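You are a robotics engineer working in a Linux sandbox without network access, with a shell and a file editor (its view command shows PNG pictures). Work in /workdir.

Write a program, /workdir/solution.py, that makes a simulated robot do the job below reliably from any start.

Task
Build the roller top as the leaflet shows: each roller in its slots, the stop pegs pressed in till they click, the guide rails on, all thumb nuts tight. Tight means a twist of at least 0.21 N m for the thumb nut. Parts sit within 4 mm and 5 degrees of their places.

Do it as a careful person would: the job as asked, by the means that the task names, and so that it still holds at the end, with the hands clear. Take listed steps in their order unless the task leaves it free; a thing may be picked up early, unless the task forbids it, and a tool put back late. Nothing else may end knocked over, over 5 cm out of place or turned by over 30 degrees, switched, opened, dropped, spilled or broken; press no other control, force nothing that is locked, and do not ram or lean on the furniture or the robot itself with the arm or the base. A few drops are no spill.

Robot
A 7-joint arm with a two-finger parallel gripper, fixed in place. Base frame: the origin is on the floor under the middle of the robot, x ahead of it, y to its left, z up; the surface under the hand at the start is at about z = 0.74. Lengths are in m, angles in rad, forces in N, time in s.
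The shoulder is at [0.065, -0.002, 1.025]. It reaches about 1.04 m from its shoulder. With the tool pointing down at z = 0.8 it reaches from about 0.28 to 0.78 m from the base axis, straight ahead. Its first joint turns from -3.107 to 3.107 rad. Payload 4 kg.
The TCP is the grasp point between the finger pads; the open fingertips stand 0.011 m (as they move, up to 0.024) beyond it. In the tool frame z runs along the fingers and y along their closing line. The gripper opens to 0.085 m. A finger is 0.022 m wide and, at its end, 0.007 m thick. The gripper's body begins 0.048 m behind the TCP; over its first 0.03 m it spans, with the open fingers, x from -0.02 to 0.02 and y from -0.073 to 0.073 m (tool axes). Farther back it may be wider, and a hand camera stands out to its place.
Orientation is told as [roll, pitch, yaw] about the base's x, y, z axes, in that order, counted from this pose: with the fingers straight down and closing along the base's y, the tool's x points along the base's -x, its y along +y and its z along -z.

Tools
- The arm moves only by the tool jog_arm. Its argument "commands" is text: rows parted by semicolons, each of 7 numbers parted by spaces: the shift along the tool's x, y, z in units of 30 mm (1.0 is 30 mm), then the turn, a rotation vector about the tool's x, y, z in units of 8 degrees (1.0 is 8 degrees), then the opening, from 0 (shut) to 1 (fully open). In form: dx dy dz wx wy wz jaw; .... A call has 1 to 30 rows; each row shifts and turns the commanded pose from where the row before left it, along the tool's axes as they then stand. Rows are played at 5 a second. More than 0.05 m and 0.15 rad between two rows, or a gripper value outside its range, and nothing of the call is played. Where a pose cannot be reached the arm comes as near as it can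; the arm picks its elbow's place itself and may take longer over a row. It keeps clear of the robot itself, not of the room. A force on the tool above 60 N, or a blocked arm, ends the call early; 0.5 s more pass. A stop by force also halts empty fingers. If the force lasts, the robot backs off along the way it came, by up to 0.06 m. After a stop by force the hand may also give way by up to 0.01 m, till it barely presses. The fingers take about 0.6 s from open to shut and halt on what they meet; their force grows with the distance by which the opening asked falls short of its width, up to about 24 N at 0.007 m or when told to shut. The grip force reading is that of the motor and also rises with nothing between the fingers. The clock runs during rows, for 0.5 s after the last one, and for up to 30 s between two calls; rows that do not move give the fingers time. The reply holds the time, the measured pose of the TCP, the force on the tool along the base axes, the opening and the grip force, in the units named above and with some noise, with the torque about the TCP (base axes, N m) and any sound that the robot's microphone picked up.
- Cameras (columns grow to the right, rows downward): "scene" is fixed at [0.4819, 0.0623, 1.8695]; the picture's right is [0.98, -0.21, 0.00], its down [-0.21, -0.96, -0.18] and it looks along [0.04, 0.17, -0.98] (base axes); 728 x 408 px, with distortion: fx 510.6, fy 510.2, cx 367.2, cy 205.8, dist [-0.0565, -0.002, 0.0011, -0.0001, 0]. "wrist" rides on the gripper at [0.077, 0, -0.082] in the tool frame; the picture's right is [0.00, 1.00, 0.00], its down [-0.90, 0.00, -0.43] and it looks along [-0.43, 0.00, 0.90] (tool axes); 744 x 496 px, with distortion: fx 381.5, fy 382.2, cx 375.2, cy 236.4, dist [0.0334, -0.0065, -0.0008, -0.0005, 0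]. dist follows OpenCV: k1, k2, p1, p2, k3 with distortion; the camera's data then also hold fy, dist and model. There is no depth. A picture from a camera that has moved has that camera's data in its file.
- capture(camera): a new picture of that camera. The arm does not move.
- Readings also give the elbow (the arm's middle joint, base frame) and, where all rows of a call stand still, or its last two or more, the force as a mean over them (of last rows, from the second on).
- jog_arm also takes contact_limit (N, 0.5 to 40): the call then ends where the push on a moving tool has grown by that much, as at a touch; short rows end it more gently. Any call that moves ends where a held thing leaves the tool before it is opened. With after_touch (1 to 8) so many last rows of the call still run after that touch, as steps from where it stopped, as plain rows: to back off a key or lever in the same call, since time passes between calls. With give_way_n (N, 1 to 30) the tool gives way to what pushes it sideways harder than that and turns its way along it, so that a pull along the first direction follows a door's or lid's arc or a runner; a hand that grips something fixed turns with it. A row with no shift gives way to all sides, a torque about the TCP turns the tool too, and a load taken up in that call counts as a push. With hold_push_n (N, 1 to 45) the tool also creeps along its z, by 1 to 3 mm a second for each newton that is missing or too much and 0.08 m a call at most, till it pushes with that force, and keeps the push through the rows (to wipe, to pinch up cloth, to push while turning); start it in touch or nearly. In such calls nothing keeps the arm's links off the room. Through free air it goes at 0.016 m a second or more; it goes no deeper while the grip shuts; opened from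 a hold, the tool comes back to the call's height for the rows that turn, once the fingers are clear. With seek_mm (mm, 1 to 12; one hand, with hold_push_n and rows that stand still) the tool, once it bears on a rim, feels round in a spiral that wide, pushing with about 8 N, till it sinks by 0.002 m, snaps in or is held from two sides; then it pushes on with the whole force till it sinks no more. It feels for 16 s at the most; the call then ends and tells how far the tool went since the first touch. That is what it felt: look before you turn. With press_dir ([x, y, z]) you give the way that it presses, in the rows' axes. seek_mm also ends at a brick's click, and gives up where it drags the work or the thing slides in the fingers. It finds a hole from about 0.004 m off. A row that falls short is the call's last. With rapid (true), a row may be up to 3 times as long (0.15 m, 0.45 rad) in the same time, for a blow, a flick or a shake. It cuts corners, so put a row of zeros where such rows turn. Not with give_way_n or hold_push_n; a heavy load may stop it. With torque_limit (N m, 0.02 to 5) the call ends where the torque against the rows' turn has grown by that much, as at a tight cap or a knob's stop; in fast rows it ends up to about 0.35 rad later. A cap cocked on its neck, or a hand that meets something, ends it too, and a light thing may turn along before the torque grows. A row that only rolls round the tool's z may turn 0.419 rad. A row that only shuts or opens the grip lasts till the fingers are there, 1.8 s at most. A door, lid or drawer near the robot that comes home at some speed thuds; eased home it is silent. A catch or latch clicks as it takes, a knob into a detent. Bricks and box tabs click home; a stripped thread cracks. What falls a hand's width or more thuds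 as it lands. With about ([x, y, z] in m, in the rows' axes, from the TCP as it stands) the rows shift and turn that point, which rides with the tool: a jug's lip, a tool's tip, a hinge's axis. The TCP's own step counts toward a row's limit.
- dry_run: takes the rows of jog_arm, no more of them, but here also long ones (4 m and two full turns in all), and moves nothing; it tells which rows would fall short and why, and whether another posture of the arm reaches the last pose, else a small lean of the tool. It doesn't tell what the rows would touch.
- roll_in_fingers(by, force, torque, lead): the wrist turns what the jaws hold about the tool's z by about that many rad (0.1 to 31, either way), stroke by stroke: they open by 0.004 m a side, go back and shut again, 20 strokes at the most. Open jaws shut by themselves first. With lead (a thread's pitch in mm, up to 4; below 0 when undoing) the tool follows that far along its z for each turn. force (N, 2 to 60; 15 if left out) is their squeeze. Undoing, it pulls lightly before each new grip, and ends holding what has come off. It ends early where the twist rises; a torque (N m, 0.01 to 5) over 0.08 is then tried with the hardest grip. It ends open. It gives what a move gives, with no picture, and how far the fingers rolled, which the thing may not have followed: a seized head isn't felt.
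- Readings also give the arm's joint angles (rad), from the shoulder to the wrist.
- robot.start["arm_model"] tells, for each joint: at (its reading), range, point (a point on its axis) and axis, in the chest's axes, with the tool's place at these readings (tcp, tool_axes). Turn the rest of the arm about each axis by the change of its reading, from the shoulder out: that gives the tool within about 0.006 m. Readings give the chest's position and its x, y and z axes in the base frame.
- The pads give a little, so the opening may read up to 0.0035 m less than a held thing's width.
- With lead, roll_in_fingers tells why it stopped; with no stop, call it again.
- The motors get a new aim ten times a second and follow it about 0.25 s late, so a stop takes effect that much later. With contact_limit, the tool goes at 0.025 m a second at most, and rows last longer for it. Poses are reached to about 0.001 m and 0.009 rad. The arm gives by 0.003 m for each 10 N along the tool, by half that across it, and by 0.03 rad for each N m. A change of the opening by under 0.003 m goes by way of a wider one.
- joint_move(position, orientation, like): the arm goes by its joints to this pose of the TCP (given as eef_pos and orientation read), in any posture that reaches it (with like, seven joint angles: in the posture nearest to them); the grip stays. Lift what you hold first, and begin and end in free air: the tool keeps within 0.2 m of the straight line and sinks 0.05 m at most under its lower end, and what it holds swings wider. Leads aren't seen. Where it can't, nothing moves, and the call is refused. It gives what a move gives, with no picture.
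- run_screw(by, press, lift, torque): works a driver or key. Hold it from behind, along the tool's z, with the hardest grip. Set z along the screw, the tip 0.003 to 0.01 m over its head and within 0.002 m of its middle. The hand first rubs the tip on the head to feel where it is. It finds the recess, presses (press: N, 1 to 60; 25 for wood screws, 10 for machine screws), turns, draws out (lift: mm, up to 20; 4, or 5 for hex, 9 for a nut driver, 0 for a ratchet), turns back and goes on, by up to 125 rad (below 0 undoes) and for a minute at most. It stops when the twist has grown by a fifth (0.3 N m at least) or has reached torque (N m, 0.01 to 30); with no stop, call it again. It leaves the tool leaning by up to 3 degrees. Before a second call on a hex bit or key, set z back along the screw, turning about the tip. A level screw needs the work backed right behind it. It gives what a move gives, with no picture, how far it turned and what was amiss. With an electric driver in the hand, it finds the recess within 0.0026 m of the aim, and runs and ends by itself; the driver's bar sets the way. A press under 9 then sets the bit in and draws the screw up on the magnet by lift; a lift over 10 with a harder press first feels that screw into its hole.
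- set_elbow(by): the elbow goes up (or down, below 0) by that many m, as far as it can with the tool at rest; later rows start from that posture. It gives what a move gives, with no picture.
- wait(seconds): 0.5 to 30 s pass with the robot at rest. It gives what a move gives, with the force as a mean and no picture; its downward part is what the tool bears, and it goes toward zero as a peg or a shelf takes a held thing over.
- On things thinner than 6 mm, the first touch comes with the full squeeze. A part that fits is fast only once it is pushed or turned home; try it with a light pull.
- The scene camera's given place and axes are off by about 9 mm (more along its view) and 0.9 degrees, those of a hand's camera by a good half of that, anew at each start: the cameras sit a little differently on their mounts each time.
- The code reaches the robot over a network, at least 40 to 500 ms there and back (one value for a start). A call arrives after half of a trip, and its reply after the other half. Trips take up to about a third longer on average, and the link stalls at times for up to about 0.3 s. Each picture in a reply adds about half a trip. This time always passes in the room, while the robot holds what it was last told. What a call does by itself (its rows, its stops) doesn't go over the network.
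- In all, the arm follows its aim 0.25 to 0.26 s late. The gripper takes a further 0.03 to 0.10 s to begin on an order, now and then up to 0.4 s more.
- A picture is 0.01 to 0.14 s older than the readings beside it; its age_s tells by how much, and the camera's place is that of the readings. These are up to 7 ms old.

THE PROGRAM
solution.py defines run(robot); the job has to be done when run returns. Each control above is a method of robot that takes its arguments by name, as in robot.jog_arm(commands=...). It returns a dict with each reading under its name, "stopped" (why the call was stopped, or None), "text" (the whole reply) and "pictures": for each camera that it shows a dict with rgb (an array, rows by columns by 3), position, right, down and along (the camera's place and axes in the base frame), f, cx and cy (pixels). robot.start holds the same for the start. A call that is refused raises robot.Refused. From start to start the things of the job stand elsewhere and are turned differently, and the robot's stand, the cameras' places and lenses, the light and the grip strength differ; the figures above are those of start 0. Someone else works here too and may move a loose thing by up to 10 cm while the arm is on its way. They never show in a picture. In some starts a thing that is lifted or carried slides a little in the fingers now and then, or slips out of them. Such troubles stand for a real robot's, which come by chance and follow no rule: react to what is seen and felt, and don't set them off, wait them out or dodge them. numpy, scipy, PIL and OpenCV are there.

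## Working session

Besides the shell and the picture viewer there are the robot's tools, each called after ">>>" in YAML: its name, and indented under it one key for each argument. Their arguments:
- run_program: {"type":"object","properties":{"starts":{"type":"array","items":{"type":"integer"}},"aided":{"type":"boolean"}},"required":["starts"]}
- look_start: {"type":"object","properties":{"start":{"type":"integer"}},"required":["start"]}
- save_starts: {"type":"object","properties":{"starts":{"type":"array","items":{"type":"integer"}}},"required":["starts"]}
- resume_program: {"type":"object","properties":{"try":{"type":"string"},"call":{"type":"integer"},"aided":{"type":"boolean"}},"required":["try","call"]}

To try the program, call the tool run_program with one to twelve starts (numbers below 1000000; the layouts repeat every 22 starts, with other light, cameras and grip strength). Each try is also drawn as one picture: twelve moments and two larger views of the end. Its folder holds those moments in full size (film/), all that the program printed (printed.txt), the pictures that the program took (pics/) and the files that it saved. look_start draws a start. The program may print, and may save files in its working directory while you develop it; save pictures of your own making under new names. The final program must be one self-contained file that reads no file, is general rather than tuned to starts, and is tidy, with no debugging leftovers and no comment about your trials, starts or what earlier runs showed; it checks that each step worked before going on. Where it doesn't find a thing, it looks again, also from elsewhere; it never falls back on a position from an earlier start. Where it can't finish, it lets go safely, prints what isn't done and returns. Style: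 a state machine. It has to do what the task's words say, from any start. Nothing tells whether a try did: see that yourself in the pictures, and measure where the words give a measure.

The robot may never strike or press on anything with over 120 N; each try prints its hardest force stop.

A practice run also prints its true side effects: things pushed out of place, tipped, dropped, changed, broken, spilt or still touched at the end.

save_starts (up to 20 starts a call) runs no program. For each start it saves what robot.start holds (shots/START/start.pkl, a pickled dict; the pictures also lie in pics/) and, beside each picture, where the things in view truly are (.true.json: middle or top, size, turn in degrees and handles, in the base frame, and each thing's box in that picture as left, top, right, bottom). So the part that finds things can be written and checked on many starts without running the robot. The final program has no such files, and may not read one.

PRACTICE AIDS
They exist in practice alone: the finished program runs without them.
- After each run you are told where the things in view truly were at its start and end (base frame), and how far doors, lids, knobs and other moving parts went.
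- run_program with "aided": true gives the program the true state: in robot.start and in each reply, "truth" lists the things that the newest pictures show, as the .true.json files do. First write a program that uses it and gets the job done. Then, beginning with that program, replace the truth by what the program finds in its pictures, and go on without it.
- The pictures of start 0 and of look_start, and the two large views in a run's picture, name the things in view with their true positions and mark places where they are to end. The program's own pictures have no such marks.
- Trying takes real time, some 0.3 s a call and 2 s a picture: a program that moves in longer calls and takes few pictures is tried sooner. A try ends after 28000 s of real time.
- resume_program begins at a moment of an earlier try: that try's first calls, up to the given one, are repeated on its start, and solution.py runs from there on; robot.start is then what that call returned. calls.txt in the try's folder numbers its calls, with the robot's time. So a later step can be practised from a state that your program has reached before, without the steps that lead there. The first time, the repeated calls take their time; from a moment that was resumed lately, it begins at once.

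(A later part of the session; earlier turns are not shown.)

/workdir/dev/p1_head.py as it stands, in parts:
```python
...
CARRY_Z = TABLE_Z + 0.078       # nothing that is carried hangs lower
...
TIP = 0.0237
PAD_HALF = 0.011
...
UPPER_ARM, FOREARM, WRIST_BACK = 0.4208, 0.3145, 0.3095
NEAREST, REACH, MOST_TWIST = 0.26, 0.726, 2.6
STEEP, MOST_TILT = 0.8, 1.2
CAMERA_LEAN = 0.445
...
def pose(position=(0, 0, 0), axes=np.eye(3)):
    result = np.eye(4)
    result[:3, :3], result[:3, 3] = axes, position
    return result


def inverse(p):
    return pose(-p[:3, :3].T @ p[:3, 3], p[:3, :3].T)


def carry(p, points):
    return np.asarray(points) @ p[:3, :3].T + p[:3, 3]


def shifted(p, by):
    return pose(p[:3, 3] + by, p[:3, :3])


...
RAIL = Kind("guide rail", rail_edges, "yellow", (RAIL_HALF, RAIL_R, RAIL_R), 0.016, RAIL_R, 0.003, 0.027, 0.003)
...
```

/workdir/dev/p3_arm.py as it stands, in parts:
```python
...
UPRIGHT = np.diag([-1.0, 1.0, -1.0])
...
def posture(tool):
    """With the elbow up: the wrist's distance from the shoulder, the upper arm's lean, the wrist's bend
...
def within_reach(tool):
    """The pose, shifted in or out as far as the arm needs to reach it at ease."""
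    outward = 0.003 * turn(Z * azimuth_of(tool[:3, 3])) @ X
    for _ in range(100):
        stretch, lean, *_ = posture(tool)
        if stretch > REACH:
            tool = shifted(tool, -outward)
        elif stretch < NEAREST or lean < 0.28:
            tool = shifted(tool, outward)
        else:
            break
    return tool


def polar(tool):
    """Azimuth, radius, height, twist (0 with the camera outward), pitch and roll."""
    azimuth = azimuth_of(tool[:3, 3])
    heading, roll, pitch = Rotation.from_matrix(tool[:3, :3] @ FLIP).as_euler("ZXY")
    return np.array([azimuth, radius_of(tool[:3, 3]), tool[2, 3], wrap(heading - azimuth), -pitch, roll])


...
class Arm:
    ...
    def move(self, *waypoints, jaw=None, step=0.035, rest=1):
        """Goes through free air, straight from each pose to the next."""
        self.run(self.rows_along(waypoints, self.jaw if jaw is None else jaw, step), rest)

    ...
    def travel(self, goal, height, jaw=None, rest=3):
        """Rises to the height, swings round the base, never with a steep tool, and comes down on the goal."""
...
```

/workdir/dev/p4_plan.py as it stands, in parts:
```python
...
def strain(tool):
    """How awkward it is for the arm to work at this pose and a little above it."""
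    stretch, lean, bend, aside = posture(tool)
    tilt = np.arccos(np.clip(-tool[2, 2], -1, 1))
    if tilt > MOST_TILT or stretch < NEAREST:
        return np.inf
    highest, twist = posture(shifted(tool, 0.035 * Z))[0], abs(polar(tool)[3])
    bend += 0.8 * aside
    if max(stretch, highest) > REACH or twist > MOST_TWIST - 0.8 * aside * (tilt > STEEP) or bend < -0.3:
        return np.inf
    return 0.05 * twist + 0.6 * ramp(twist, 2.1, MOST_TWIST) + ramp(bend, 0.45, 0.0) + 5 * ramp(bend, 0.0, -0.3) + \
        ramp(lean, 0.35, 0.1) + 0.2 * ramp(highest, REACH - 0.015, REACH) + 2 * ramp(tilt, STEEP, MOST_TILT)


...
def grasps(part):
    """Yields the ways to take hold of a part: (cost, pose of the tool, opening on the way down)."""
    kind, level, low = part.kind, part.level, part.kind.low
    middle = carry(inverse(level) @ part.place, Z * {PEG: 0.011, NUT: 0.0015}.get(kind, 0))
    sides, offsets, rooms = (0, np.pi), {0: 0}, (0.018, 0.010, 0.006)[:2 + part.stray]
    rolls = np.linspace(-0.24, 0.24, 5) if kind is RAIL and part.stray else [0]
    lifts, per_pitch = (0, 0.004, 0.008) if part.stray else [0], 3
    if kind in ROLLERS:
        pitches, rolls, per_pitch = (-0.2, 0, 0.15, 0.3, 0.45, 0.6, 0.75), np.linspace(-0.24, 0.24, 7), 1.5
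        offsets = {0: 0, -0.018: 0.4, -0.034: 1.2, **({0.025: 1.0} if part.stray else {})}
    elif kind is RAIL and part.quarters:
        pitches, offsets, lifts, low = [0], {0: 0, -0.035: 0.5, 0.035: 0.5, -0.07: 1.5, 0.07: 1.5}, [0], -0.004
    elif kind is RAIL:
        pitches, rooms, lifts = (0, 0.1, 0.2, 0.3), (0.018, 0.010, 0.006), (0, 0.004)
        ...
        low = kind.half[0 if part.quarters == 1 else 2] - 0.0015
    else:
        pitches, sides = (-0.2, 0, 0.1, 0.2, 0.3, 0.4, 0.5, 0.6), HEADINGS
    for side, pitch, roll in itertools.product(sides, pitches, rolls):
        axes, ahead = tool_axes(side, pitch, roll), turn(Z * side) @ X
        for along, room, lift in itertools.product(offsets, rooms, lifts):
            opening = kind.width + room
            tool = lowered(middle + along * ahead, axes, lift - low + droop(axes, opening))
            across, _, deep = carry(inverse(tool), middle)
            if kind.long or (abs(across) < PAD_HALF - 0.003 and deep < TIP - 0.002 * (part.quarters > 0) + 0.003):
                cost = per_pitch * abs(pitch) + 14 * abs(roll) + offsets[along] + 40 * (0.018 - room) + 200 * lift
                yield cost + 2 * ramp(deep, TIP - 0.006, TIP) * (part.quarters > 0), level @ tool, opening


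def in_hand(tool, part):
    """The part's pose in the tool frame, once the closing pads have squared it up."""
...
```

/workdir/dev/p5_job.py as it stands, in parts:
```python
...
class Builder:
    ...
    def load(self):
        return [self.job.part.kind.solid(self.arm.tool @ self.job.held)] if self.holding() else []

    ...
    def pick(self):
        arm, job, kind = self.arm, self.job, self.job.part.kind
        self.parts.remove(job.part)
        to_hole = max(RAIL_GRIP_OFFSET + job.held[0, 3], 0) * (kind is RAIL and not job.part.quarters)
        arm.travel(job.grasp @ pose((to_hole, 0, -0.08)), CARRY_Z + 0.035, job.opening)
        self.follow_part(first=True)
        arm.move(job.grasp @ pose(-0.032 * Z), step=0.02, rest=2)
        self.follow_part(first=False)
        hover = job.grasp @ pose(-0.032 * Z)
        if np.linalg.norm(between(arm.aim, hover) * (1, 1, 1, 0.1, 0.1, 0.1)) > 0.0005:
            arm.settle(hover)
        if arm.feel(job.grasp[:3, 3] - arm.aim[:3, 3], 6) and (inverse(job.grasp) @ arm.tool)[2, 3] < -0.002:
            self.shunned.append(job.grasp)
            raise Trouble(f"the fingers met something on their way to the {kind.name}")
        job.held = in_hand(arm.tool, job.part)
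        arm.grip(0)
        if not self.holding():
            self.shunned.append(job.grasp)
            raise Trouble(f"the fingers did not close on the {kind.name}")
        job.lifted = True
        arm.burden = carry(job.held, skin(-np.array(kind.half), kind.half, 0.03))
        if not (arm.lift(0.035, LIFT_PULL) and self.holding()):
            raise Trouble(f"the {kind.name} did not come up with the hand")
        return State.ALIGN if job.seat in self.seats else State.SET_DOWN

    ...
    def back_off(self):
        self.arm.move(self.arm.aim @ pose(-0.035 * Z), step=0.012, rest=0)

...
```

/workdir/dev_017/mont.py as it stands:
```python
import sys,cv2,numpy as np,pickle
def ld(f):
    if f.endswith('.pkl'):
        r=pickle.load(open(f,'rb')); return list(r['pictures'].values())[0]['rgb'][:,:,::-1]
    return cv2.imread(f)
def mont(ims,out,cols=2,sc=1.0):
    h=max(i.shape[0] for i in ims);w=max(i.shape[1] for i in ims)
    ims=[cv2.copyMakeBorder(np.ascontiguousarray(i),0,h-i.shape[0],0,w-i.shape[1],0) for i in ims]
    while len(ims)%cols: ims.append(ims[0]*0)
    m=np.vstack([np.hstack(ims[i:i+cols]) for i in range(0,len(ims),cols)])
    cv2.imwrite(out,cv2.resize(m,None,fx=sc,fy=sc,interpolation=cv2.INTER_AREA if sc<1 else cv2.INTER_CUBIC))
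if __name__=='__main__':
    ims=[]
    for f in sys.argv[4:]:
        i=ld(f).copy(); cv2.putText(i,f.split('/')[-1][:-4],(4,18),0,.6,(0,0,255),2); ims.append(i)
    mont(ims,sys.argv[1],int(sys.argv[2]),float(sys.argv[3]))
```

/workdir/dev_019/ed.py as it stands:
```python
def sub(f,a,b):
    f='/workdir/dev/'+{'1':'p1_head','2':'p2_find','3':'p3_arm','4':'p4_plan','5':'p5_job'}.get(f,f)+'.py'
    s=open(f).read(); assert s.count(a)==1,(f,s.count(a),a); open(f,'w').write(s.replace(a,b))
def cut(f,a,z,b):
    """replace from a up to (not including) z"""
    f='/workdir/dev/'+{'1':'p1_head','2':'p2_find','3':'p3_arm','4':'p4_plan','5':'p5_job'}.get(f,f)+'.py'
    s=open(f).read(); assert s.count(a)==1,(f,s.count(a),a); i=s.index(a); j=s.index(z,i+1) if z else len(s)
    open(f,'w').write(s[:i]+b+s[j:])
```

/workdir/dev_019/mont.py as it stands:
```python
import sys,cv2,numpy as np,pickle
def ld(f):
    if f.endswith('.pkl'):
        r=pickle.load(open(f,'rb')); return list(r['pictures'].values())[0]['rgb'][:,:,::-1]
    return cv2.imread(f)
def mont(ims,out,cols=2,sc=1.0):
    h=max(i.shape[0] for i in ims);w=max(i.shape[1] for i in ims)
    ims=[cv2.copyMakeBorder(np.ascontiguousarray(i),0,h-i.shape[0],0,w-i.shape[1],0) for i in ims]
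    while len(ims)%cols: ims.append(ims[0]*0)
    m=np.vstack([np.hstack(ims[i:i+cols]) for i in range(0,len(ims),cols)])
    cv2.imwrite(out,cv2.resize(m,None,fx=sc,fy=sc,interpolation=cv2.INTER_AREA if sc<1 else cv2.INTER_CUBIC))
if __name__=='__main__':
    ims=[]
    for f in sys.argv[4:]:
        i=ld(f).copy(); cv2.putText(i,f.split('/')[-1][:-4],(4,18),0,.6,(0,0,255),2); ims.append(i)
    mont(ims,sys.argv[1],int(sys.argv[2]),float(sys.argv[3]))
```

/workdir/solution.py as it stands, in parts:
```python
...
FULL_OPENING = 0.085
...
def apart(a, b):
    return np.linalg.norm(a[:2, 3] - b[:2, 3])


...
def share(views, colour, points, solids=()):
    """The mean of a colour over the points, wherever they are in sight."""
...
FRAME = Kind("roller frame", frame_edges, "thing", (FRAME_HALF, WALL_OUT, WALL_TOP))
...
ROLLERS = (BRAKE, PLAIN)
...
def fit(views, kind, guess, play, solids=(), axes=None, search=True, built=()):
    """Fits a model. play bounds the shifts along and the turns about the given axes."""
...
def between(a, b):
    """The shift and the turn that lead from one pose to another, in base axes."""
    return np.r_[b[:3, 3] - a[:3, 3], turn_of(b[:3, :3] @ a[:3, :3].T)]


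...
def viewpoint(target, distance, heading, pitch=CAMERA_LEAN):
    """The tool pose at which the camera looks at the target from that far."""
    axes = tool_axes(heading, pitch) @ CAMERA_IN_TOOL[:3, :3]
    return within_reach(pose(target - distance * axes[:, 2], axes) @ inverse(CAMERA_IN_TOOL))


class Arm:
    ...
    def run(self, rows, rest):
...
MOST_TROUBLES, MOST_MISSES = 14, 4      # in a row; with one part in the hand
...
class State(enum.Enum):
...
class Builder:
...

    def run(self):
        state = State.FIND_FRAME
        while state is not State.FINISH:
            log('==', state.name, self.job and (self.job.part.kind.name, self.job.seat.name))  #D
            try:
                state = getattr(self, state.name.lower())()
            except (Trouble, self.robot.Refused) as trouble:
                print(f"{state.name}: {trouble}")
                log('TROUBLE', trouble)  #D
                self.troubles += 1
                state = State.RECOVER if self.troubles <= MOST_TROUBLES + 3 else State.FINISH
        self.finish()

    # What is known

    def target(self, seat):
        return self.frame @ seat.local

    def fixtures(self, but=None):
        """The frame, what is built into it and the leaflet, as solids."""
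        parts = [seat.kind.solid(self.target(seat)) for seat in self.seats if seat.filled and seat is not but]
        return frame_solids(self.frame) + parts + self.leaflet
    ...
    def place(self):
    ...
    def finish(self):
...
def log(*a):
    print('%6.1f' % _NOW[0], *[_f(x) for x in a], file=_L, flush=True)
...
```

```bash
cd /workdir && cat dev/p2_find.py; cat dev/x_inject.py dev/x_all.py
```

```text
# ----------------------------------------------------------------------------------- finding

MAP_STEP = 0.003
LEAFLET_HALF, LEAFLET_LEAN = (0.21, 0.15), np.radians(30)
CLUTTER_TOP = 0.024
SURE, FARTHEST = 1.35, 0.95
STRAY_HEIGHTS = (0.010, 0.023, 0.036, 0.049, 0.062)
GROOVE_Z = 0.045            # of a roller that lies on two others, where no outline sets it off


@dataclass(eq=False)
class Part:
    kind: Kind
    place: np.ndarray
    merit: float = 0.0      # how well the pictures bear it out
    quarters: int = 0       # quarter turns from its proper way up
    stray: bool = False

    @property
    def level(self):
        """Its pose, but with z toward the side that lies up."""
        return self.place @ pose(axes=turn(Y * np.pi / 2 * self.quarters * (not self.kind.long)))

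    @property
    def solid(self):
        return self.kind.solid(self.place)


def matches(image, grid, stencil, size, yaws, spacing, least=0.25):
    """Yields the poses at which a stencil, given as (inside, outside) of u and v, suits the map best."""
    ticks = MAP_STEP * np.arange(-int(size / MAP_STEP), int(size / MAP_STEP) + 1)
    x, y = np.meshgrid(ticks, ticks)
    best, best_yaw = np.full(image.shape, -1, np.float32), np.zeros(image.shape)
    for yaw in yaws:
        inside, outside = stencil(x * np.cos(yaw) + y * np.sin(yaw), y * np.cos(yaw) - x * np.sin(yaw))
        kernel = np.float32(inside / inside.sum() - outside / outside.sum())
        score = cv2.filter2D(image, -1, kernel, borderType=cv2.BORDER_CONSTANT)
        best_yaw[score > best] = yaw
        best = np.maximum(best, score)
    while best.max() > least:
        at = np.unravel_index(best.argmax(), best.shape)
        place = pose(grid[at], turn(Z * best_yaw[at]))
        yield best[at], place
        best[(np.abs(carry(inverse(place), grid)[..., :2]) < spacing).all(-1)] = -1


def candidates(views, kind, centre, radius, height, least=0.25):
    """Yields the places, best first, where something has the outline and colour of the kind."""
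    length, width = kind.half[:2]
    rounding = 0.0 if kind.long else width

    def stencil(u, v):
        gap = Solid(pose(), (length, width, 1.0), rounding).distance(np.stack([u, v, 0 * u], -1))
        return gap < -0.001, (gap > 0.003) & (gap < 0.012)

    image, grid = from_above(views, kind.colour, np.r_[centre[:2], height], radius + length, MAP_STEP)
    yaws = np.linspace(0, np.pi, int(np.clip(3.5 * length / width, 36, 72)), endpoint=False) if kind.long else [0.0]
    spacing = (length + 0.012, width + 0.012)
    return matches(image, grid, stencil, np.hypot(length, width) + 0.012, yaws, spacing, least)


def on_table(frame):
    return pose((*frame[:2, 3], TABLE_Z), turn(Z * yaw_of(frame)))


def find_frame(views, centre, radius, solids, built):
    for _, place in itertools.islice(candidates(views, FRAME, centre, radius, TABLE_Z + 0.015), 4):
        fits = [fit(views, FRAME, on_table(place) @ pose(axes=turn(Z * half_turn)), (0.02, 0.02, 0.025, 0, 0, 0.08),
                    solids, built=built) for half_turn in (0, np.pi)]
        best = max(fits, key=lambda f: f.support)
        log('frame?', [(f.support, f.found) for f in fits])  #D
        if best.support > 0.55 and best.found > 80:
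            return on_table(best.place)
    return None


def track_frame(views, frame, solids, built):
    """The frame as measured anew near where it was, or None."""
    fits = [(trust, fit(views, FRAME, frame, reach * np.array([1, 1, 0, 0, 0, 3.5]), solids, search=trust < 1, built=built))
            for reach, trust in ((0.002, 1.0), (0.005, 0.95), (0.016, 0.85))]
    best = max(fits, key=lambda f: f[0] * f[1].support)[1]
    log('frame', [f.support for _, f in fits], best.found, between(frame, best.place) * 1e3)  #D
    return on_table(best.place) if best.support > 0.5 and best.found >= 30 else None


def find_leaflet(views, frame):
    """The leaflet leans back from its lower edge, which parts the table from its paper."""
    def stencil(u, v):
        inside = (np.abs(u) < LEAFLET_HALF[0] - 0.01) & (v > 0) & (v < 0.03)
        return inside, 1.0 * (np.abs(u) < LEAFLET_HALF[0]) * (v < 0) * (v > -0.012) + \
            1.0 * (np.abs(np.abs(u) - LEAFLET_HALF[0] - 0.035) < 0.025) * (v > 0) * (v < 0.03)

    image, grid = from_above(views, "paper", frame[:3, 3], 0.55, MAP_STEP)
    yaws = azimuth_of(frame[:3, 3]) - np.pi / 2 + np.linspace(-1, 1, 50)
    for score, place in itertools.islice(matches(image, grid, stencil, 0.28, yaws, (0.3, 0.03)), 6):
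        along, across, _ = np.abs(carry(inverse(frame), place[:3, 3]))
        if score > 0.3 and along < 0.24 and 0.11 < across < 0.34 and radius_of(place[:3, 3]) > radius_of(frame[:3, 3]):
            leaning = place @ pose(axes=turn(X * -LEAFLET_LEAN))
            return [block(leaning, (-LEAFLET_HALF[0], 0, 0), (LEAFLET_HALF[0], 0.08, 2 * LEAFLET_HALF[1]))]
    return []


def behind(frame):
    """All the room behind the frame that a leaflet could take up."""
    yaw = yaw_of(frame) + np.pi * (frame[:3, 1] @ (frame[:3, 3] - SHOULDER) < 0)
    leaning = pose(frame[:3, 3], turn(Z * yaw)) @ pose(0.12 * Y, turn(X * -LEAFLET_LEAN))
    return [block(leaning, (-0.34, 0, 0), (0.34, 0.2, 2 * LEAFLET_HALF[1]))]


def over_frame(frame, place, margin=0.0):
    return (np.abs(carry(inverse(frame), place[:3, 3])[:2]) < np.array(FRAME.half[:2]) + margin).all()


def find_parts(views, kind, wanted, frame, solids, doubted):
    """The likeliest parts of a kind that wait on the table. Doubted places have to look all the better."""
    play = (0.012, 0.008, 0.006, 0, 0, 0.06) if kind.long else (0.008, 0.008, 0.002, 0, 0, 0)
    found = []
    for score, place in itertools.islice(candidates(views, kind, frame[:3, 3], 0.66, TABLE_Z + kind.rest), 14):
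        if sum(part.merit > SURE for part in found) == wanted:
            break
        sightings = sum(share([view], kind.colour, place[None, :3, 3], solids) > 0 for view in views)
        if not sightings or radius_of(place[:3, 3]) > FARTHEST or over_frame(frame, place, 0.012 * (kind is PLAIN)):
            continue
        result = fit(views, kind, place, play, solids)
        doubts = sum(apart(result.place, other) < 0.015 for other in doubted)
        merit = result.support + score - 0.5 * doubts - 0.3 * (sightings < 2)
        log('cand', kind.name, score, result.support, result.found, result.place[:3, 3])  #D
        if result.found >= 20 and result.support > 0.4 and merit > 0.3 and abs(result.place[2, 3] - place[2, 3]) < 0.007 and \
                all(apart(result.place, part.place) > kind.width for part in found):
            found.append(Part(kind, result.place, merit))
    return sorted(found, key=lambda part: -part.merit)[:wanted]


def fit_long(views, kind, lead, solids):
    """A roller or rail near the lead, at whatever slope: (evidence, part). A rail on its side shows no holes."""
    slope = 0.016 / kind.half[0]
    play = np.array((0.015, 0.008, 0.010, 0, 0.6 * slope, 0.07))
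    fits = [fit(views, kind, lead @ pose(axes=turn(Y * k * slope)), play, solids) for k in range(-2, 3)]
    best = fit(views, kind, max(fits, key=lambda f: f.evidence).place, play / 2, solids)
    holed = slide_to_holes(views, best.place, 0.02) if kind is RAIL else best.place
    return best.evidence, Part(kind, best.place if holed is None else holed, quarters=int(holed is None), stray=True)


def fit_short(views, kind, lead, solids):
    """A peg or nut near the lead: (evidence, part). It stands, lies or stands on its head, or else leans."""
    body = pose(Z * np.mean(PEG_BODY if kind is PEG else NUT_BODY))

    def lying(yaw, tilt):
        return turn(Z * yaw) @ turn(Y * -tilt)

    def guesses(tilt, count):
        return [lead @ pose(axes=lying(2 * np.pi * k / count, tilt)) @ inverse(body) for k in range(count)]

    def refit(place, shift, lean):
        swing = max(lean, 0.3) * np.hypot(*place[:2, 2])
        return fit(views, kind, place, (shift, shift, shift, lean, lean, swing), solids, np.eye(3))

    def best_of(places, leans):
        for shift, lean, kept in zip((0.008, 0.006, 0.003), leans, (3, 2, 1)):
            fits = sorted((refit(place, shift, lean) for place in places), key=lambda f: -f.evidence)
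            places = [f.place for f in fits[:kept]]
        return fits[0]

    def with_foot(result):
        foot = fit(views, FEET[kind], result.place, (0.002, 0.002, 0.002, 0, 0, 0), solids)
        log('  foot', result.evidence, result.support, foot.evidence, result.place[2, 2])  #D
        return result.evidence + 2 * foot.evidence

    best = best_of(guesses(0, 1) + guesses(np.pi, 1) + guesses(np.pi / 2, 12), (0, 0, 0))
    if best.support < 0.8:
        leaning = best_of(guesses(np.pi / 4, 8) + [best.place], (0.4, 0.3, 0.15))
        log('  leaning', best.evidence, best.support, leaning.evidence, leaning.support, leaning.place[2, 2])  #D
        best = leaning if leaning.evidence > best.evidence + 0.1 * best.tried else best
    best = max(best, refit(best.place @ body @ pose(axes=FLIP) @ inverse(body), 0.002, 0), key=with_foot)
    axis = best.place[:3, 2]
    tilt = np.arctan2(np.hypot(*axis[:2]), axis[2])
    place = pose(best.place[:3, 3], lying(np.arctan2(-axis[1], -axis[0]), tilt))
    return best.evidence, Part(kind, place, quarters=round(tilt / (np.pi / 2)), stray=True)


def find_stray(views, kind, centre, radius, frame, solids, known):
    """The likeliest part of a kind near centre, however and on whatever it lies, but for the known ones."""
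    def is_free(place):
        return all(solid.distance(place[:3, 3]) > 0.002 for solid in [*known, *solids])

    grooves = [frame @ pose((x, 0, GROOVE_Z), turn(Z * np.pi / 2)) for x in (SLOT_X[1:] + SLOT_X[:-1]) / 2]
    leads = [(1.0, groove) for groove in grooves if kind in ROLLERS and
             np.linalg.norm(groove[:2, 3] - centre[:2]) < radius and share(views, kind.colour, groove[None, :3, 3]) > 0.8]
    for height in TABLE_Z + np.array(STRAY_HEIGHTS):
        blanked = [view.without([s for s in known if s.place[2, 3] + s.half[2] > height]) for view in views]
        found = candidates(blanked, kind, centre, radius, height, 0.12)
        leads += itertools.islice((lead for lead in found if is_free(lead[1])), 3)
    most, best, tried = 20, None, []
    for score, lead in sorted(leads, key=lambda lead: -lead[0]):
        if len(tried) == 4 + 4 * kind.long or most > 20 * len(views) or \
                any(np.linalg.norm((lead - other)[:3, 3]) < 0.02 for other in tried):
            continue
        tried.append(lead)
        evidence, part = (fit_long if kind.long else fit_short)(views, kind, lead, solids)
        log('stray?', kind.name, score, lead[:3, 3], evidence, part.place[:3, 3], part.quarters, part.place[2, 2])  #D
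        if evidence > most and part.place[2, 3] > TABLE_Z + 0.004 and is_free(part.place):
            most, best = evidence, part
    return best


class Clutter:
    """What shows in a colour on the table, but for the given parts, as something that low fingers keep away from."""

    def __init__(self, views, centre, colour, least, but=()):
        image, grid = from_above(views, colour, np.r_[centre[:2], TABLE_Z + 0.015], 0.7, MAP_STEP)
        for part in but:
            image[part.solid.distance(grid) < 0.012] = -0.5
        taken = cv2.morphologyEx(np.uint8(image > least), cv2.MORPH_OPEN, np.ones((3, 3), np.uint8))
        self.gaps = MAP_STEP * (cv2.distanceTransform(1 - taken, cv2.DIST_L2, 3) -
                                cv2.distanceTransform(taken, cv2.DIST_L2, 3))
        self.corner = grid[0, 0, :2]

    def distance(self, points):
        """Its height is only guessed, so that depth within it counts for little."""
        i, j = np.moveaxis(np.clip((points[..., :2] - self.corner) / MAP_STEP + 0.5, 0, len(self.gaps) - 1), -1, 0)
        gap = np.maximum(self.gaps[j.astype(int), i.astype(int)], points[..., 2] - TABLE_Z - CLUTTER_TOP)
        return np.maximum(gap, 0.1 * gap - 0.003)
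_align = Builder.align
_cnt = {}
def _drop_align(self):
    arm, job, kind = self.arm, self.job, self.job.part.kind
    if not hasattr(self, '_rng'):
        self._rng = np.random.default_rng(int(abs(self.frame[0, 3]) * 1e6))
        self._when = {k: set(self._rng.permutation(n)[:m] + 1) for k, n, m in _WHICH(self._rng)}
    if not job.part.stray and not job.misses:
        _cnt[kind] = _cnt.get(kind, 0) + 1
    if job.part.stray or job.misses or _cnt[kind] not in self._when.get(kind, ()):
        return _align(self)
    play, frac = arm.play, self._rng.uniform(0.0, 1.0) ** 1.5
    def broken(rows, **limits):
        arm.play = play
        k = max(int(frac * (len(rows) - 3)), 1)
        play(rows[:k] + [(p, kind.width + 0.006) for p, _ in rows[k:k + 3]])
        play([(arm.aim, 0)] * 2)
        log('DROPPED', kind.name, frac, (arm.tool @ job.held)[:3, 3], carry(inverse(self.frame), (arm.tool @ job.held)[:3, 3]), arm.opening)
        print('injected drop of', kind.name)
        raise Trouble('injected')
    arm.play = broken
    return _align(self)
Builder.align = _drop_align
def _WHICH(rng): return [(BRAKE, 2, 1) if rng.random() < 0.2 else (PLAIN, 5, 1), (PEG, 2, 2), (RAIL, 2, 2), (NUT, 4, 2)]
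```

```bash
cd /workdir && cat dev/tv.py | head -40; python3 dev/tv.py 2 0.8 022_start221:18,20 022_start197:1 2>&1 | tail -3
```

```text
import sys,pickle,time,glob; sys.path.insert(0,'/workdir/dev')
for _f in ('p1_head','p2_find','p3_arm','p4_plan','p5_job'): exec(open(f'/workdir/dev/{_f}.py').read())
from mont import mont
np.set_printoptions(precision=2,suppress=True,linewidth=200)
def log(*a): pass
K={k.name:k for k in BUILD_ORDER}
def rd(run): return glob.glob(f'/workdir/runs/{run}*')[0] if '_start' not in run else f'/workdir/runs/{run}'
def lv(run,n):
    d=pickle.load(open(f'{rd(run)}/v{n:03d}.pkl','rb')); p=dict(d['picture'],rgb=cv2.imdecode(d['png'],1)[:,:,::-1])
    return View(p,d['tint'],d['tool'],d['mount'],d['opening']),d
COL={'red':(0,0,255),'blue':(255,0,0),'yellow':(0,220,255),'grey':(255,255,255),'dark':(255,0,255),'wood':(0,90,150),'table':(60,110,60)}
def classes(v):
    im=sum(v.colour(k)[...,None]*np.array(c) for k,c in COL.items())*v.open[...,None]
    return np.uint8(np.clip(im,0,255))
def draw(v,kind,place,solids=(),zoom=3,half=None,base=None):
    im=np.ascontiguousarray(v.picture['rgb'][:,:,::-1] if base is None else base)
    im=cv2.resize(im,None,fx=zoom,fy=zoom,interpolation=cv2.INTER_CUBIC)
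    p=profiles(v,kind,place,solids,2.5)
    if p is not None:
        o,ok=p.peaks()
        for q,a,b in zip(v.project(p.points),o,ok):
            cv2.circle(im,tuple(np.int32((q+.5)*zoom)),2,(0,255,0) if b and abs(a)<1.1 else (0,255,255) if b else (0,0,255),-1)
    if half:
        c=np.int32(v.project(place[:3,3])*zoom); h=half*zoom; im=cv2.copyMakeBorder(im,h,h,h,h,0)[c[1]:c[1]+2*h,c[0]:c[0]+2*h]
    return im
def bgr(v): return np.ascontiguousarray(v.picture['rgb'][:,:,::-1])
def tplace(d,kind,near):
    t=min([t for t in d['truth'] if t['name']==kind.name],key=lambda t:np.linalg.norm(t['centre']-near[:3,3]))
    return pose(t['centre'],turn(Z*np.radians(t['yaw']+90*(kind in ROLLERS))))
if __name__=='__main__':
    ims=[]
    for a in sys.argv[3:]:
        run,ns=a.split(':')
        for n in ns.split(','):
            v,d=lv(run,int(n.rstrip('c'))); im=classes(v) if n.endswith('c') else bgr(v); cv2.putText(im,n,(4,24),0,.8,(0,0,255),2); ims.append(im)
    mont(ims,'/workdir/dev/v/a.png',int(sys.argv[1]),float(sys.argv[2]))
```

```bash
cd /workdir && python3 dev/tv.py 2 0.8 022_start221:18,20,21,26 2>&1 | tail -3
```

```text
(no output)
```

View /workdir/dev/v/a.png

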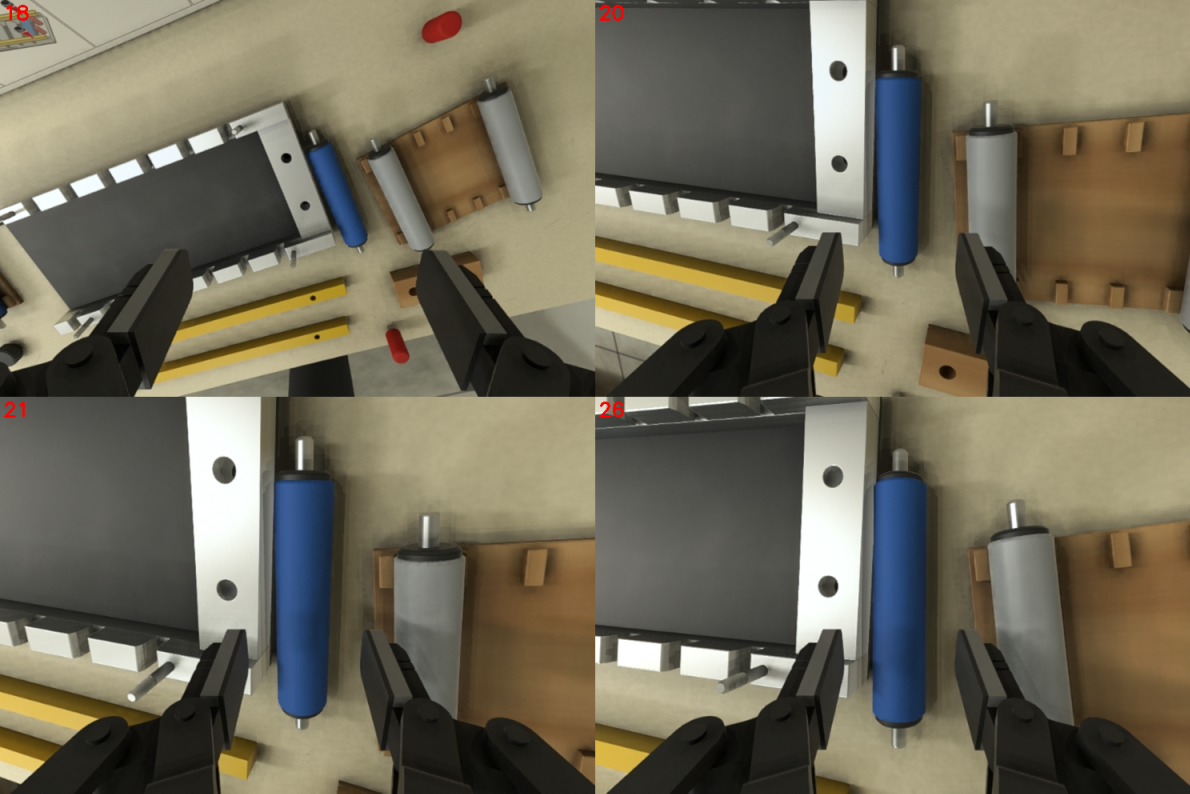

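```bash
cd /workdir && cat dev/ed.py; python3 - <<'E'
import sys; sys.path.insert(0,'dev')
from tv import *
t=pose((0.301,-0.585,0.8552),Rotation.from_euler('xyz',[-0.244,-0.206,2.498]).as_matrix()@UPRIGHT)
print(posture(t)); 
import pickle
d=pickle.load(open('shots/0/start.pkl','rb'))
for j in d['arm_model']['joints'] if 'joints' in d['arm_model'] else []: print(j)
print(d['arm_model'].keys())
E
```

```text
def sub(f,a,b):
    f='/workdir/dev/'+{'1':'p1_head','2':'p2_find','3':'p3_arm','4':'p4_plan','5':'p5_job'}.get(f,f)+'.py'
    s=open(f).read(); assert s.count(a)==1,(f,s.count(a),a); open(f,'w').write(s.replace(a,b))
def cut(f,a,z,b):
    """replace from a up to (not including) z"""
    f='/workdir/dev/'+{'1':'p1_head','2':'p2_find','3':'p3_arm','4':'p4_plan','5':'p5_job'}.get(f,f)+'.py'
    s=open(f).read(); assert s.count(a)==1,(f,s.count(a),a); i=s.index(a); j=s.index(z,i+1) if z else len(s)
    open(f,'w').write(s[:i]+b+s[j:])
(np.float64(0.7350259210876503), np.float64(1.3774280799546992), np.float64(2.0135468483728824), np.float64(0.09275979455118873))
dict_keys(['at', 'range', 'point', 'axis', 'slides', 'tcp', 'tool_axes'])
```

```bash
cd /workdir && grep -n "TROUBLE\|DROPPED\|stray \|job guide" runs/022_start197/log.txt | cut -c1-220 | head -70; grep -c "SET_DOWN ('guide rail\|SET_DOWN (guide rail" runs/02[12]*/log.txt
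```

```text
157: 170.7 DROPPED plain roller 0.09738 [0.747 0.2117 0.8324] [0.2032 0.0205 0.0924] 0.0002
158: 170.7 TROUBLE injected
172: 185.3 stray [0.7868 0.1564 0.7588] 0 1 (true-est [0.2 -0.4 1.20] -43.00 90)
181: 201.7 stray [0.7869 0.1563 0.7587] 0 1 (true-est [0.1 -0.3 1.30] -43.00 90)
292: 324.4 TROUBLE the plain roller did not go into slot 5
336: 366.6 DROPPED stop peg 0.03424 [0.6952 0.0877 0.8447] [0.2507 -0.1054 0.1047] 0
337: 366.6 TROUBLE injected
352: 381.2 stray [0.695 0.0594 0.7629] 0 1 (true-est [-0 -0.4 2.10] -142.00 0)
363: 398.3 stray [0.6951 0.0596 0.7639] 0 1.00 (true-est [-0.1 -0.6 1.10] -142.00 0)
411: 462.4 DROPPED stop peg 0.2798 [0.5212 0.2211 0.8415] [0.0326 -0.1274 0.1015] 0
412: 462.4 TROUBLE injected
427: 477.4 stray [0.4632 0.225 0.7632] 0 1 (true-est [-0.2 -0 1.80] -60.00 0)
438: 495.4 stray [0.4632 0.2251 0.7638] 0 1.00 (true-est [-0.2 -0.1 1.20] -60.00 0)
481: 550.3 job guide rail the left wall 1.01 [0.7034 0.4083 0.7669 1.65 -0 0] 0.034 [0.6752 0.6842 0.8027 1.71 -0 0] [-0.056 0 0.0207]
496: 572.6 DROPPED guide rail 0.477 [0.5341 0.3126 0.825] [-0.0206 -0.0523 0.085] 0
497: 572.6 TROUBLE injected
510: 586.0 stray [0.4629 0.2656 0.7473] 0 1 (true-est [0.1 -0.6 0.7] -47.00 0)
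519: 606.8 stray [0.463 0.2655 0.7471] 0 1 (true-est [-0 -0.5 0.9] -47.00 0)
521: 606.8 job guide rail the left wall 5.46 [0.4668 0.4884 0.777 -1.28 0.0004 0.2408] 0.034 [0.5179 0.7084 0.8127 -1.27 -0 0] [-0.056 0 0.0307]
532: 639.4 TROUBLE the fingers did not close on the guide rail
545: 652.9 stray [0.4688 0.2701 0.7466] 0 1 (true-est [0.2 -0.1 1.40] -45.00 0)
547: 652.9 job guide rail the left wall 5.67 [0.6965 0.4745 0.7766 1.66 0.002 -0.2402] 0.034 [0.6752 0.684 0.8127 1.71 -0 0] [-0.056 -0 0.0307]
557: 678.7 TROUBLE the fingers did not close on the guide rail
577: 692.4 TROUBLE no guide rail is found there
640: 797.1 job guide rail the left wall 10.30 [0.6998 0.4893 0.7668 1.64 0 0] 0.022 [0.6753 0.685 0.8027 1.71 -0 0] [-0.056 0 0.0207]
649: 813.9 TROUBLE the fingers met something on their way to the guide rail
662: 827.3 stray [0.4732 0.2742 0.7466] 0 1 (true-est [-0.2 -0.2 1.40] -46.00 0)
664: 827.3 job guide rail the left wall 5.66 [0.4733 0.5022 0.7764 -1.27 -0.0007 0.2409] 0.034 [0.5176 0.7084 0.8127 -1.27 0 0] [-0.056 0 0.0307]
675: 849.6 TROUBLE the fingers did not close on the guide rail
695: 863.1 TROUBLE no guide rail is found there
757: 952.9 job guide rail the left wall 10.78 [0.4859 0.524 0.7666 -1.27 0 -0] 0.022 [0.518 0.7089 0.8027 -1.28 -0 0] [-0.056 -0 0.0207]
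766: 969.3 TROUBLE the fingers met something on their way to the guide rail
779: 982.8 stray [0.483 0.2842 0.7468] 0 1 (true-est [-0 -0.2 1.20] -45.00 0)
781: 982.8 job guide rail the left wall 6.11 [0.4821 0.5164 0.7765 -1.26 -0.0014 0.2421] 0.034 [0.5179 0.7083 0.8127 -1.27 0 0] [-0.056 0 0.0307]
792:1016.8 TROUBLE the fingers did not close on the guide rail
805:1030.8 stray [0.4846 0.285 0.7466] 0 1 (true-est [0.4 0 1.40] -43.00 0)
807:1030.8 job guide rail the left wall 7.07 [0.6984 0.4949 0.7756 1.69 0.0017 -0.2408] 0.026 [0.675 0.6843 0.8127 1.71 -0 0] [-0.056 0 0.0297]
818:1061.9 TROUBLE the fingers did not close on the guide rail
831:1075.7 stray [0.4791 0.2792 0.7468] 1 1 (true-est [-0.1 -0.2 1.20] -46.00 90)
833:1075.7 job guide rail the table 9.06 [0.6559 0.4945 0.7772 -1.45 0.0019 0.1198] 0.034 [0.2583 0.486 0.772 -1.14 0 -0.95] [0.035 0 0.0307]
843:1099.1 TROUBLE the fingers did not close on the guide rail
863:1113.2 TROUBLE no guide rail is found there
933:1223.3 TROUBLE a guide rail is missing
1001:1345.4 TROUBLE a guide rail is missing
1072:1469.5 TROUBLE a guide rail is missing
runs/021_start186/log.txt:0
runs/021_start187/log.txt:0
runs/021_start188/log.txt:0
runs/021_start189/log.txt:0
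runs/021_start190/log.txt:0
runs/021_start191/log.txt:0
runs/021_start192/log.txt:0
runs/021_start193/log.txt:0
runs/022_start194/log.txt:0
runs/022_start195/log.txt:0
runs/022_start196/log.txt:0
runs/022_start197/log.txt:0
runs/022_start198/log.txt:0
runs/022_start199/log.txt:0
runs/022_start220/log.txt:0
runs/022_start221/log.txt:0
```

```bash
cd /workdir && grep -l "job guide rail the table" runs/*/log.txt; grep -h "== SET_DOWN" runs/0[12]*/log.txt | sed 's/^ *[0-9.]* //' | sort | uniq -c; grep -h "DROPPED guide" runs/*/log.txt | wc -l; cat dev/t8.py | head -40; cat dev/build.py
```

```text
runs/022_start197/log.txt
     10 == SET_DOWN (stop peg the table)
      3 == SET_DOWN (thumb nut the table)
29
import sys; sys.path.insert(0,'/workdir/dev')
for f in ('p1_head','p2_find','p3_arm','p4_plan'): exec(open(f'/workdir/dev/{f}.py').read())
from truth import things
import time
K={k.name:k for k in BUILD_ORDER}
for s in map(int,sys.argv[1:]):
    T=things(s); f=[t for t in T if 'frame' in t['name']][0]; F=pose((*f['centre'][:2],.74),turn(Z*np.radians(f['yaw'])))
    parts=[]
    for t in T:
        if t['name'] in K:
            p=Part(K[t['name']],pose(t['centre'],turn(Z*np.radians(t['yaw']+90*('roller' in t['name']))*K[t['name']].long)))
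            if all(apart(p.place,q.place)>.01 for q in parts): parts.append(p)
    seats=make_seats(); out=[]; t0=time.time()
    for kind in BUILD_ORDER:
        for p in sorted([p for p in parts if p.kind is kind],key=lambda p:-radius_of(p.place[:3,3])):
            free=[x for x in seats if x.kind is kind and not x.filled]
            if not free: break
            fixed=frame_solids(F)+[x.kind.solid(F@x.local) for x in seats if x.filled]
            j=plan(p,free,F,[q for q in fixed+[q.solid for q in parts if q is not p] if apart(q.place,p.place)<max(q.half)+.2],fixed,[])
            if j is None: out.append(kind.name[:2]+' NONE'); continue
            j.seat.filled=True; parts.remove(p); a=polar(j.grasp); b=polar(j.goal)
            if j.cost>1.3: out.append('%s r%.2f c%.1f t%.1f p%.2f r%.2f o%d>t%.1f %s'%(kind.name[:2],a[1],j.cost,a[3],a[4],a[5],j.opening*1e3,b[3],j.seat.name.replace('the ','')+' h'+str((j.held[:3,3]*1e3).round())))
    print(s,round(time.time()-t0),' | '.join(out))
import sys,re
src=''.join(open(f'/workdir/dev/{f}.py').read() for f in ('p1_head','p2_find','p3_arm','p4_plan','p5_job'))
if len(sys.argv)>1 and sys.argv[1]=='final':
    src=''.join(l for l in src.splitlines(True) if not l.rstrip().endswith('#D'))
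else:
    src+=open('/workdir/dev/dbg.py').read()
    for f in sys.argv[1:]: src+='\n'+open(f).read()
compile(src,'solution.py','exec')
open('/workdir/solution.py','w').write(src)
print(len(src.splitlines()),'lines')
```

```bash
cd /workdir && python3 dev/t8.py $(seq 0 21) > /tmp/t8_before.txt 2>&1; rm -rf dev_022; mkdir dev_022; cp dev/p?_*.py dev_022/; python3 - <<'E'
import sys; sys.path.insert(0,'dev')
from ed import *
sub('1',"NEAREST, REACH, MOST_TWIST = 0.26, 0.726, 2.6\n","NEAREST, REACH, MOST_TWIST, MOST_BEND = 0.26, 0.726, 2.6, 1.95\n")
sub('3',"""        stretch, lean, *_ = posture(tool)
        if stretch > REACH:""","""        stretch, lean, bend, _ = posture(tool)
        if stretch > REACH or (bend > MOST_BEND and stretch > 0.6):""")
sub('4',"""    highest, twist = posture(shifted(tool, 0.035 * Z))[0], abs(polar(tool)[3])
    bend += 0.8 * aside
    if max(stretch, highest) > REACH or twist""","""    highest, _, most_bend, _ = posture(shifted(tool, 0.035 * Z))
    twist, bend = abs(polar(tool)[3]), bend + 0.8 * aside
    if max(stretch, highest) > REACH or most_bend > MOST_BEND:
        return np.inf
    if twist""")
sub('4',"""            across, _, deep = carry(inverse(tool), middle)
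            if kind.long or (abs(across) < PAD_HALF - 0.003 and deep < TIP - 0.002 * (part.quarters > 0) + 0.003):
""","""            across, _, deep = carry(inverse(tool), middle)
            if kind.long:
                holds = lift + (opening / 2 + 0.0075) * abs(roll) < (0.005 if kind is RAIL else 0.011)
            else:
                holds = abs(across) < PAD_HALF - 0.003 and deep < TIP + (0.001 if part.quarters else 0.003)
            if holds:
""")
sub('4',"np.linspace(-0.24, 0.24, 5) if kind is RAIL and part.stray else [0]","(-0.12, 0, 0.12) if kind is RAIL and part.stray else [0]")
sub('5',"arm.travel(job.grasp @ pose((to_hole, 0, -0.08)), CARRY_Z + 0.035, job.opening)","arm.travel(reachable(job.grasp @ pose((to_hole, 0, -0.08))), CARRY_Z + 0.035, job.opening)")
sub('5',"self.arm.move(self.arm.aim @ pose(-0.035 * Z), step=0.012, rest=0)","self.arm.move(reachable(self.arm.aim @ pose(-0.035 * Z)), step=0.012, rest=0)")
sub('3',"""def polar(tool):""","""def reachable(tool):
    \"\"\"The pose itself, unless the arm cannot get there at all.\"\"\"
    stretch, _, bend, _ = posture(tool)
    return within_reach(tool) if stretch > REACH + 0.004 or bend > MOST_BEND + 0.03 else tool


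def polar(tool):""")
E
python3 dev/t8.py $(seq 0 21) > /tmp/t8_after.txt 2>&1; diff <(cut -d' ' -f1,3- /tmp/t8_before.txt) <(cut -d' ' -f1,3- /tmp/t8_after.txt); grep -c NONE /tmp/t8_after.txt; python3 dev/build.py final; python3 dev/undef.py; cat dev/dbg.py
```

```text
0
1837 lines
unused local back hand_boxes
unused local s frame_solids
unused local own all_profiles
unused local span fit
unused local place find_frame
unused local score find_stray
unused local kind open_seats
unused local near work_home
unused: ['run']
unused methods: ['__init__', '__init__', '__init__', '__init__', 'find_frame', 'calibrate', 'survey', 'search', 'choose', 'pick', 'align', 'press', 'screw', 'tighten', 'inspect', 'recover', 'set_down']
long lines [722, 769, 827, 1770, 1786]


# DEBUG
import pickle, time
_L = open('log.txt', 'w')
_NOW = [0.0]
def _f(x):
    if isinstance(x, (float, np.floating)): return '%.4g' % x if abs(x) < 1 else '%.2f' % x
    if isinstance(x, np.ndarray): return '[' + ' '.join(_f(v) for v in x.round(4).ravel()) + ']'
    if isinstance(x, (list, tuple)): return '(' + ' '.join(_f(v) for v in x) + ')'
    return str(x)
def log(*a):
    print('%6.1f' % _NOW[0], *[_f(x) for x in a], file=_L, flush=True)
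def trace(arm, limits):
    r = arm.reply; _NOW[0] = r['time_s']
    log('      .', limits or '', np.array(r['eef_pos']), 'e', (between(arm.aim, arm.tool) * 1e3).round(1), 'F', arm.force.round(1), 'T', np.array(r['wrist_torque']), 'o', r['opening'], r['grasp_force'], r.get('heard', ''), (r['stopped'] or '')[:200])
_N = [0]
def keep(view, reply, builder):
    _N[0] += 1
    job = builder.job
    pickle.dump(dict(picture={k: v for k, v in view.picture.items() if k != 'rgb'}, png=cv2.imencode('.png', view.picture['rgb'][:, :, ::-1])[1], tool=view.tool, opening=view.opening,
                     mount=builder.mount, tint=builder.tint, frame=builder.frame, truth=reply.get('truth'), held=job and job.held, kind=job and job.part.kind.name,
                     place=job and job.part.place, filled=[s.filled for s in builder.seats]), open('v%03d.pkl' % _N[0], 'wb'))
    log('picture', _N[0])
    _T[0] = reply.get('truth') or []
_T = [[]]
def near(kind, place):
    ts = [t for t in _T[0] if t['name'] == kind.name]
    if not ts: return ''
    t = min(ts, key=lambda t: np.linalg.norm(t['centre'] - place[:3, 3]))
    return 'true-est', ((t['centre'] - place[:3, 3]) * 1e3).round(1), t['yaw'], t.get('tilt')
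```

```bash
cd /workdir && awk 'length>120{print FILENAME": "FNR": "$0}' solution.py; grep -n '#D' dev/p*.py | grep -v '  #D$'
```

```text
solution.py: 722:     fits = [(trust, fit(views, FRAME, frame, reach * np.array([1, 1, 0, 0, 0, 3.5]), solids, search=trust < 1, built=built))
solution.py: 769:         if result.found >= 20 and result.support > 0.4 and merit > 0.3 and abs(result.place[2, 3] - place[2, 3]) < 0.007 and \
solution.py: 827:              np.linalg.norm(groove[:2, 3] - centre[:2]) < radius and share(views, kind.colour, groove[None, :3, 3]) > 0.8]
solution.py: 1770:             self.arm.travel(viewpoint(carry(self.frame, (x, 0, 0.03)), 0.25, azimuth, 0.3), CARRY_Z + 0.05, FULL_OPENING)
solution.py: 1786:         return result.support > 0.52 and result.found >= 20 and np.linalg.norm(between(target, result.place)[:3]) < 0.0045
```

```bash
cd /workdir && python3 - <<'E'
import sys; sys.path.insert(0,'dev')
from ed import *
sub('2',"""    fits = [(trust, fit(views, FRAME, frame, reach * np.array([1, 1, 0, 0, 0, 3.5]), solids, search=trust < 1, built=built))
""","""    play = np.array([1, 1, 0, 0, 0, 3.5])
    fits = [(trust, fit(views, FRAME, frame, reach * play, solids, search=trust < 1, built=built))
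""")
sub('2',"""        if result.found >= 20 and result.support > 0.4 and merit > 0.3 and abs(result.place[2, 3] - place[2, 3]) < 0.007 and \\
                all(apart(result.place, part.place) > kind.width for part in found):
""","""        level = abs(result.place[2, 3] - place[2, 3]) < 0.007
        new = all(apart(result.place, part.place) > kind.width for part in found)
        if level and new and result.found >= 20 and result.support > 0.4 and merit > 0.3:
""")
sub('2',"""    leads = [(1.0, groove) for groove in grooves if kind in ROLLERS and
             np.linalg.norm(groove[:2, 3] - centre[:2]) < radius and share(views, kind.colour, groove[None, :3, 3]) > 0.8]
""","""    leads = [(1.0, groove) for groove in grooves if kind in ROLLERS and apart(groove, pose(centre)) < radius and
             share(views, kind.colour, groove[None, :3, 3]) > 0.8]
""")
sub('5',"""            self.arm.travel(viewpoint(carry(self.frame, (x, 0, 0.03)), 0.25, azimuth, 0.3), CARRY_Z + 0.05, FULL_OPENING)
""","""            goal = viewpoint(carry(self.frame, (x, 0, 0.03)), 0.25, azimuth, 0.3)
            self.arm.travel(goal, CARRY_Z + 0.05, FULL_OPENING)
""")
sub('5',"""        return result.support > 0.52 and result.found >= 20 and np.linalg.norm(between(target, result.place)[:3]) < 0.0045
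""","""        off = np.linalg.norm((result.place - target)[:3, 3])
        return result.support > 0.52 and result.found >= 20 and off < 0.0045
""")
cut('5',"    def run(self):","    # What is known","""    def run(self):
        state = State.FIND_FRAME
        try:
            while state is not State.FINISH:
                state = self.step(state)
        finally:
            self.finish()

    def step(self, state):
        log('==', state.name, self.job and (self.job.part.kind.name, self.job.seat.name))  #D
        try:
            return getattr(self, state.name.lower())()
        except (Trouble, self.robot.Refused) as trouble:
            print(f"{state.name}: {trouble}")
            log('TROUBLE', trouble)  #D
            self.troubles += 1
            return State.RECOVER if self.troubles <= MOST_TROUBLES + 3 else State.FINISH

""")
E
python3 dev/build.py final; python3 dev/undef.py | tail -1; grep -n "log(\|trace(\|keep(\|near(" solution.py
```

```text
1846 lines
long lines []
183:    hue = np.log(rgb[:, [0, 2]] / rgb[:, [1]])
250:            cool, green = np.log(b / r), np.log(g / r)
256:            yellow = ramp(np.log(b / g), -0.16, -0.32) * ramp(green / np.minimum(cool, -0.01), 0.36, 0.27)
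261:                "blue": ramp(cool, 0.6, 0.95) * ramp(np.log(b / g), 0.3, 0.5),
```

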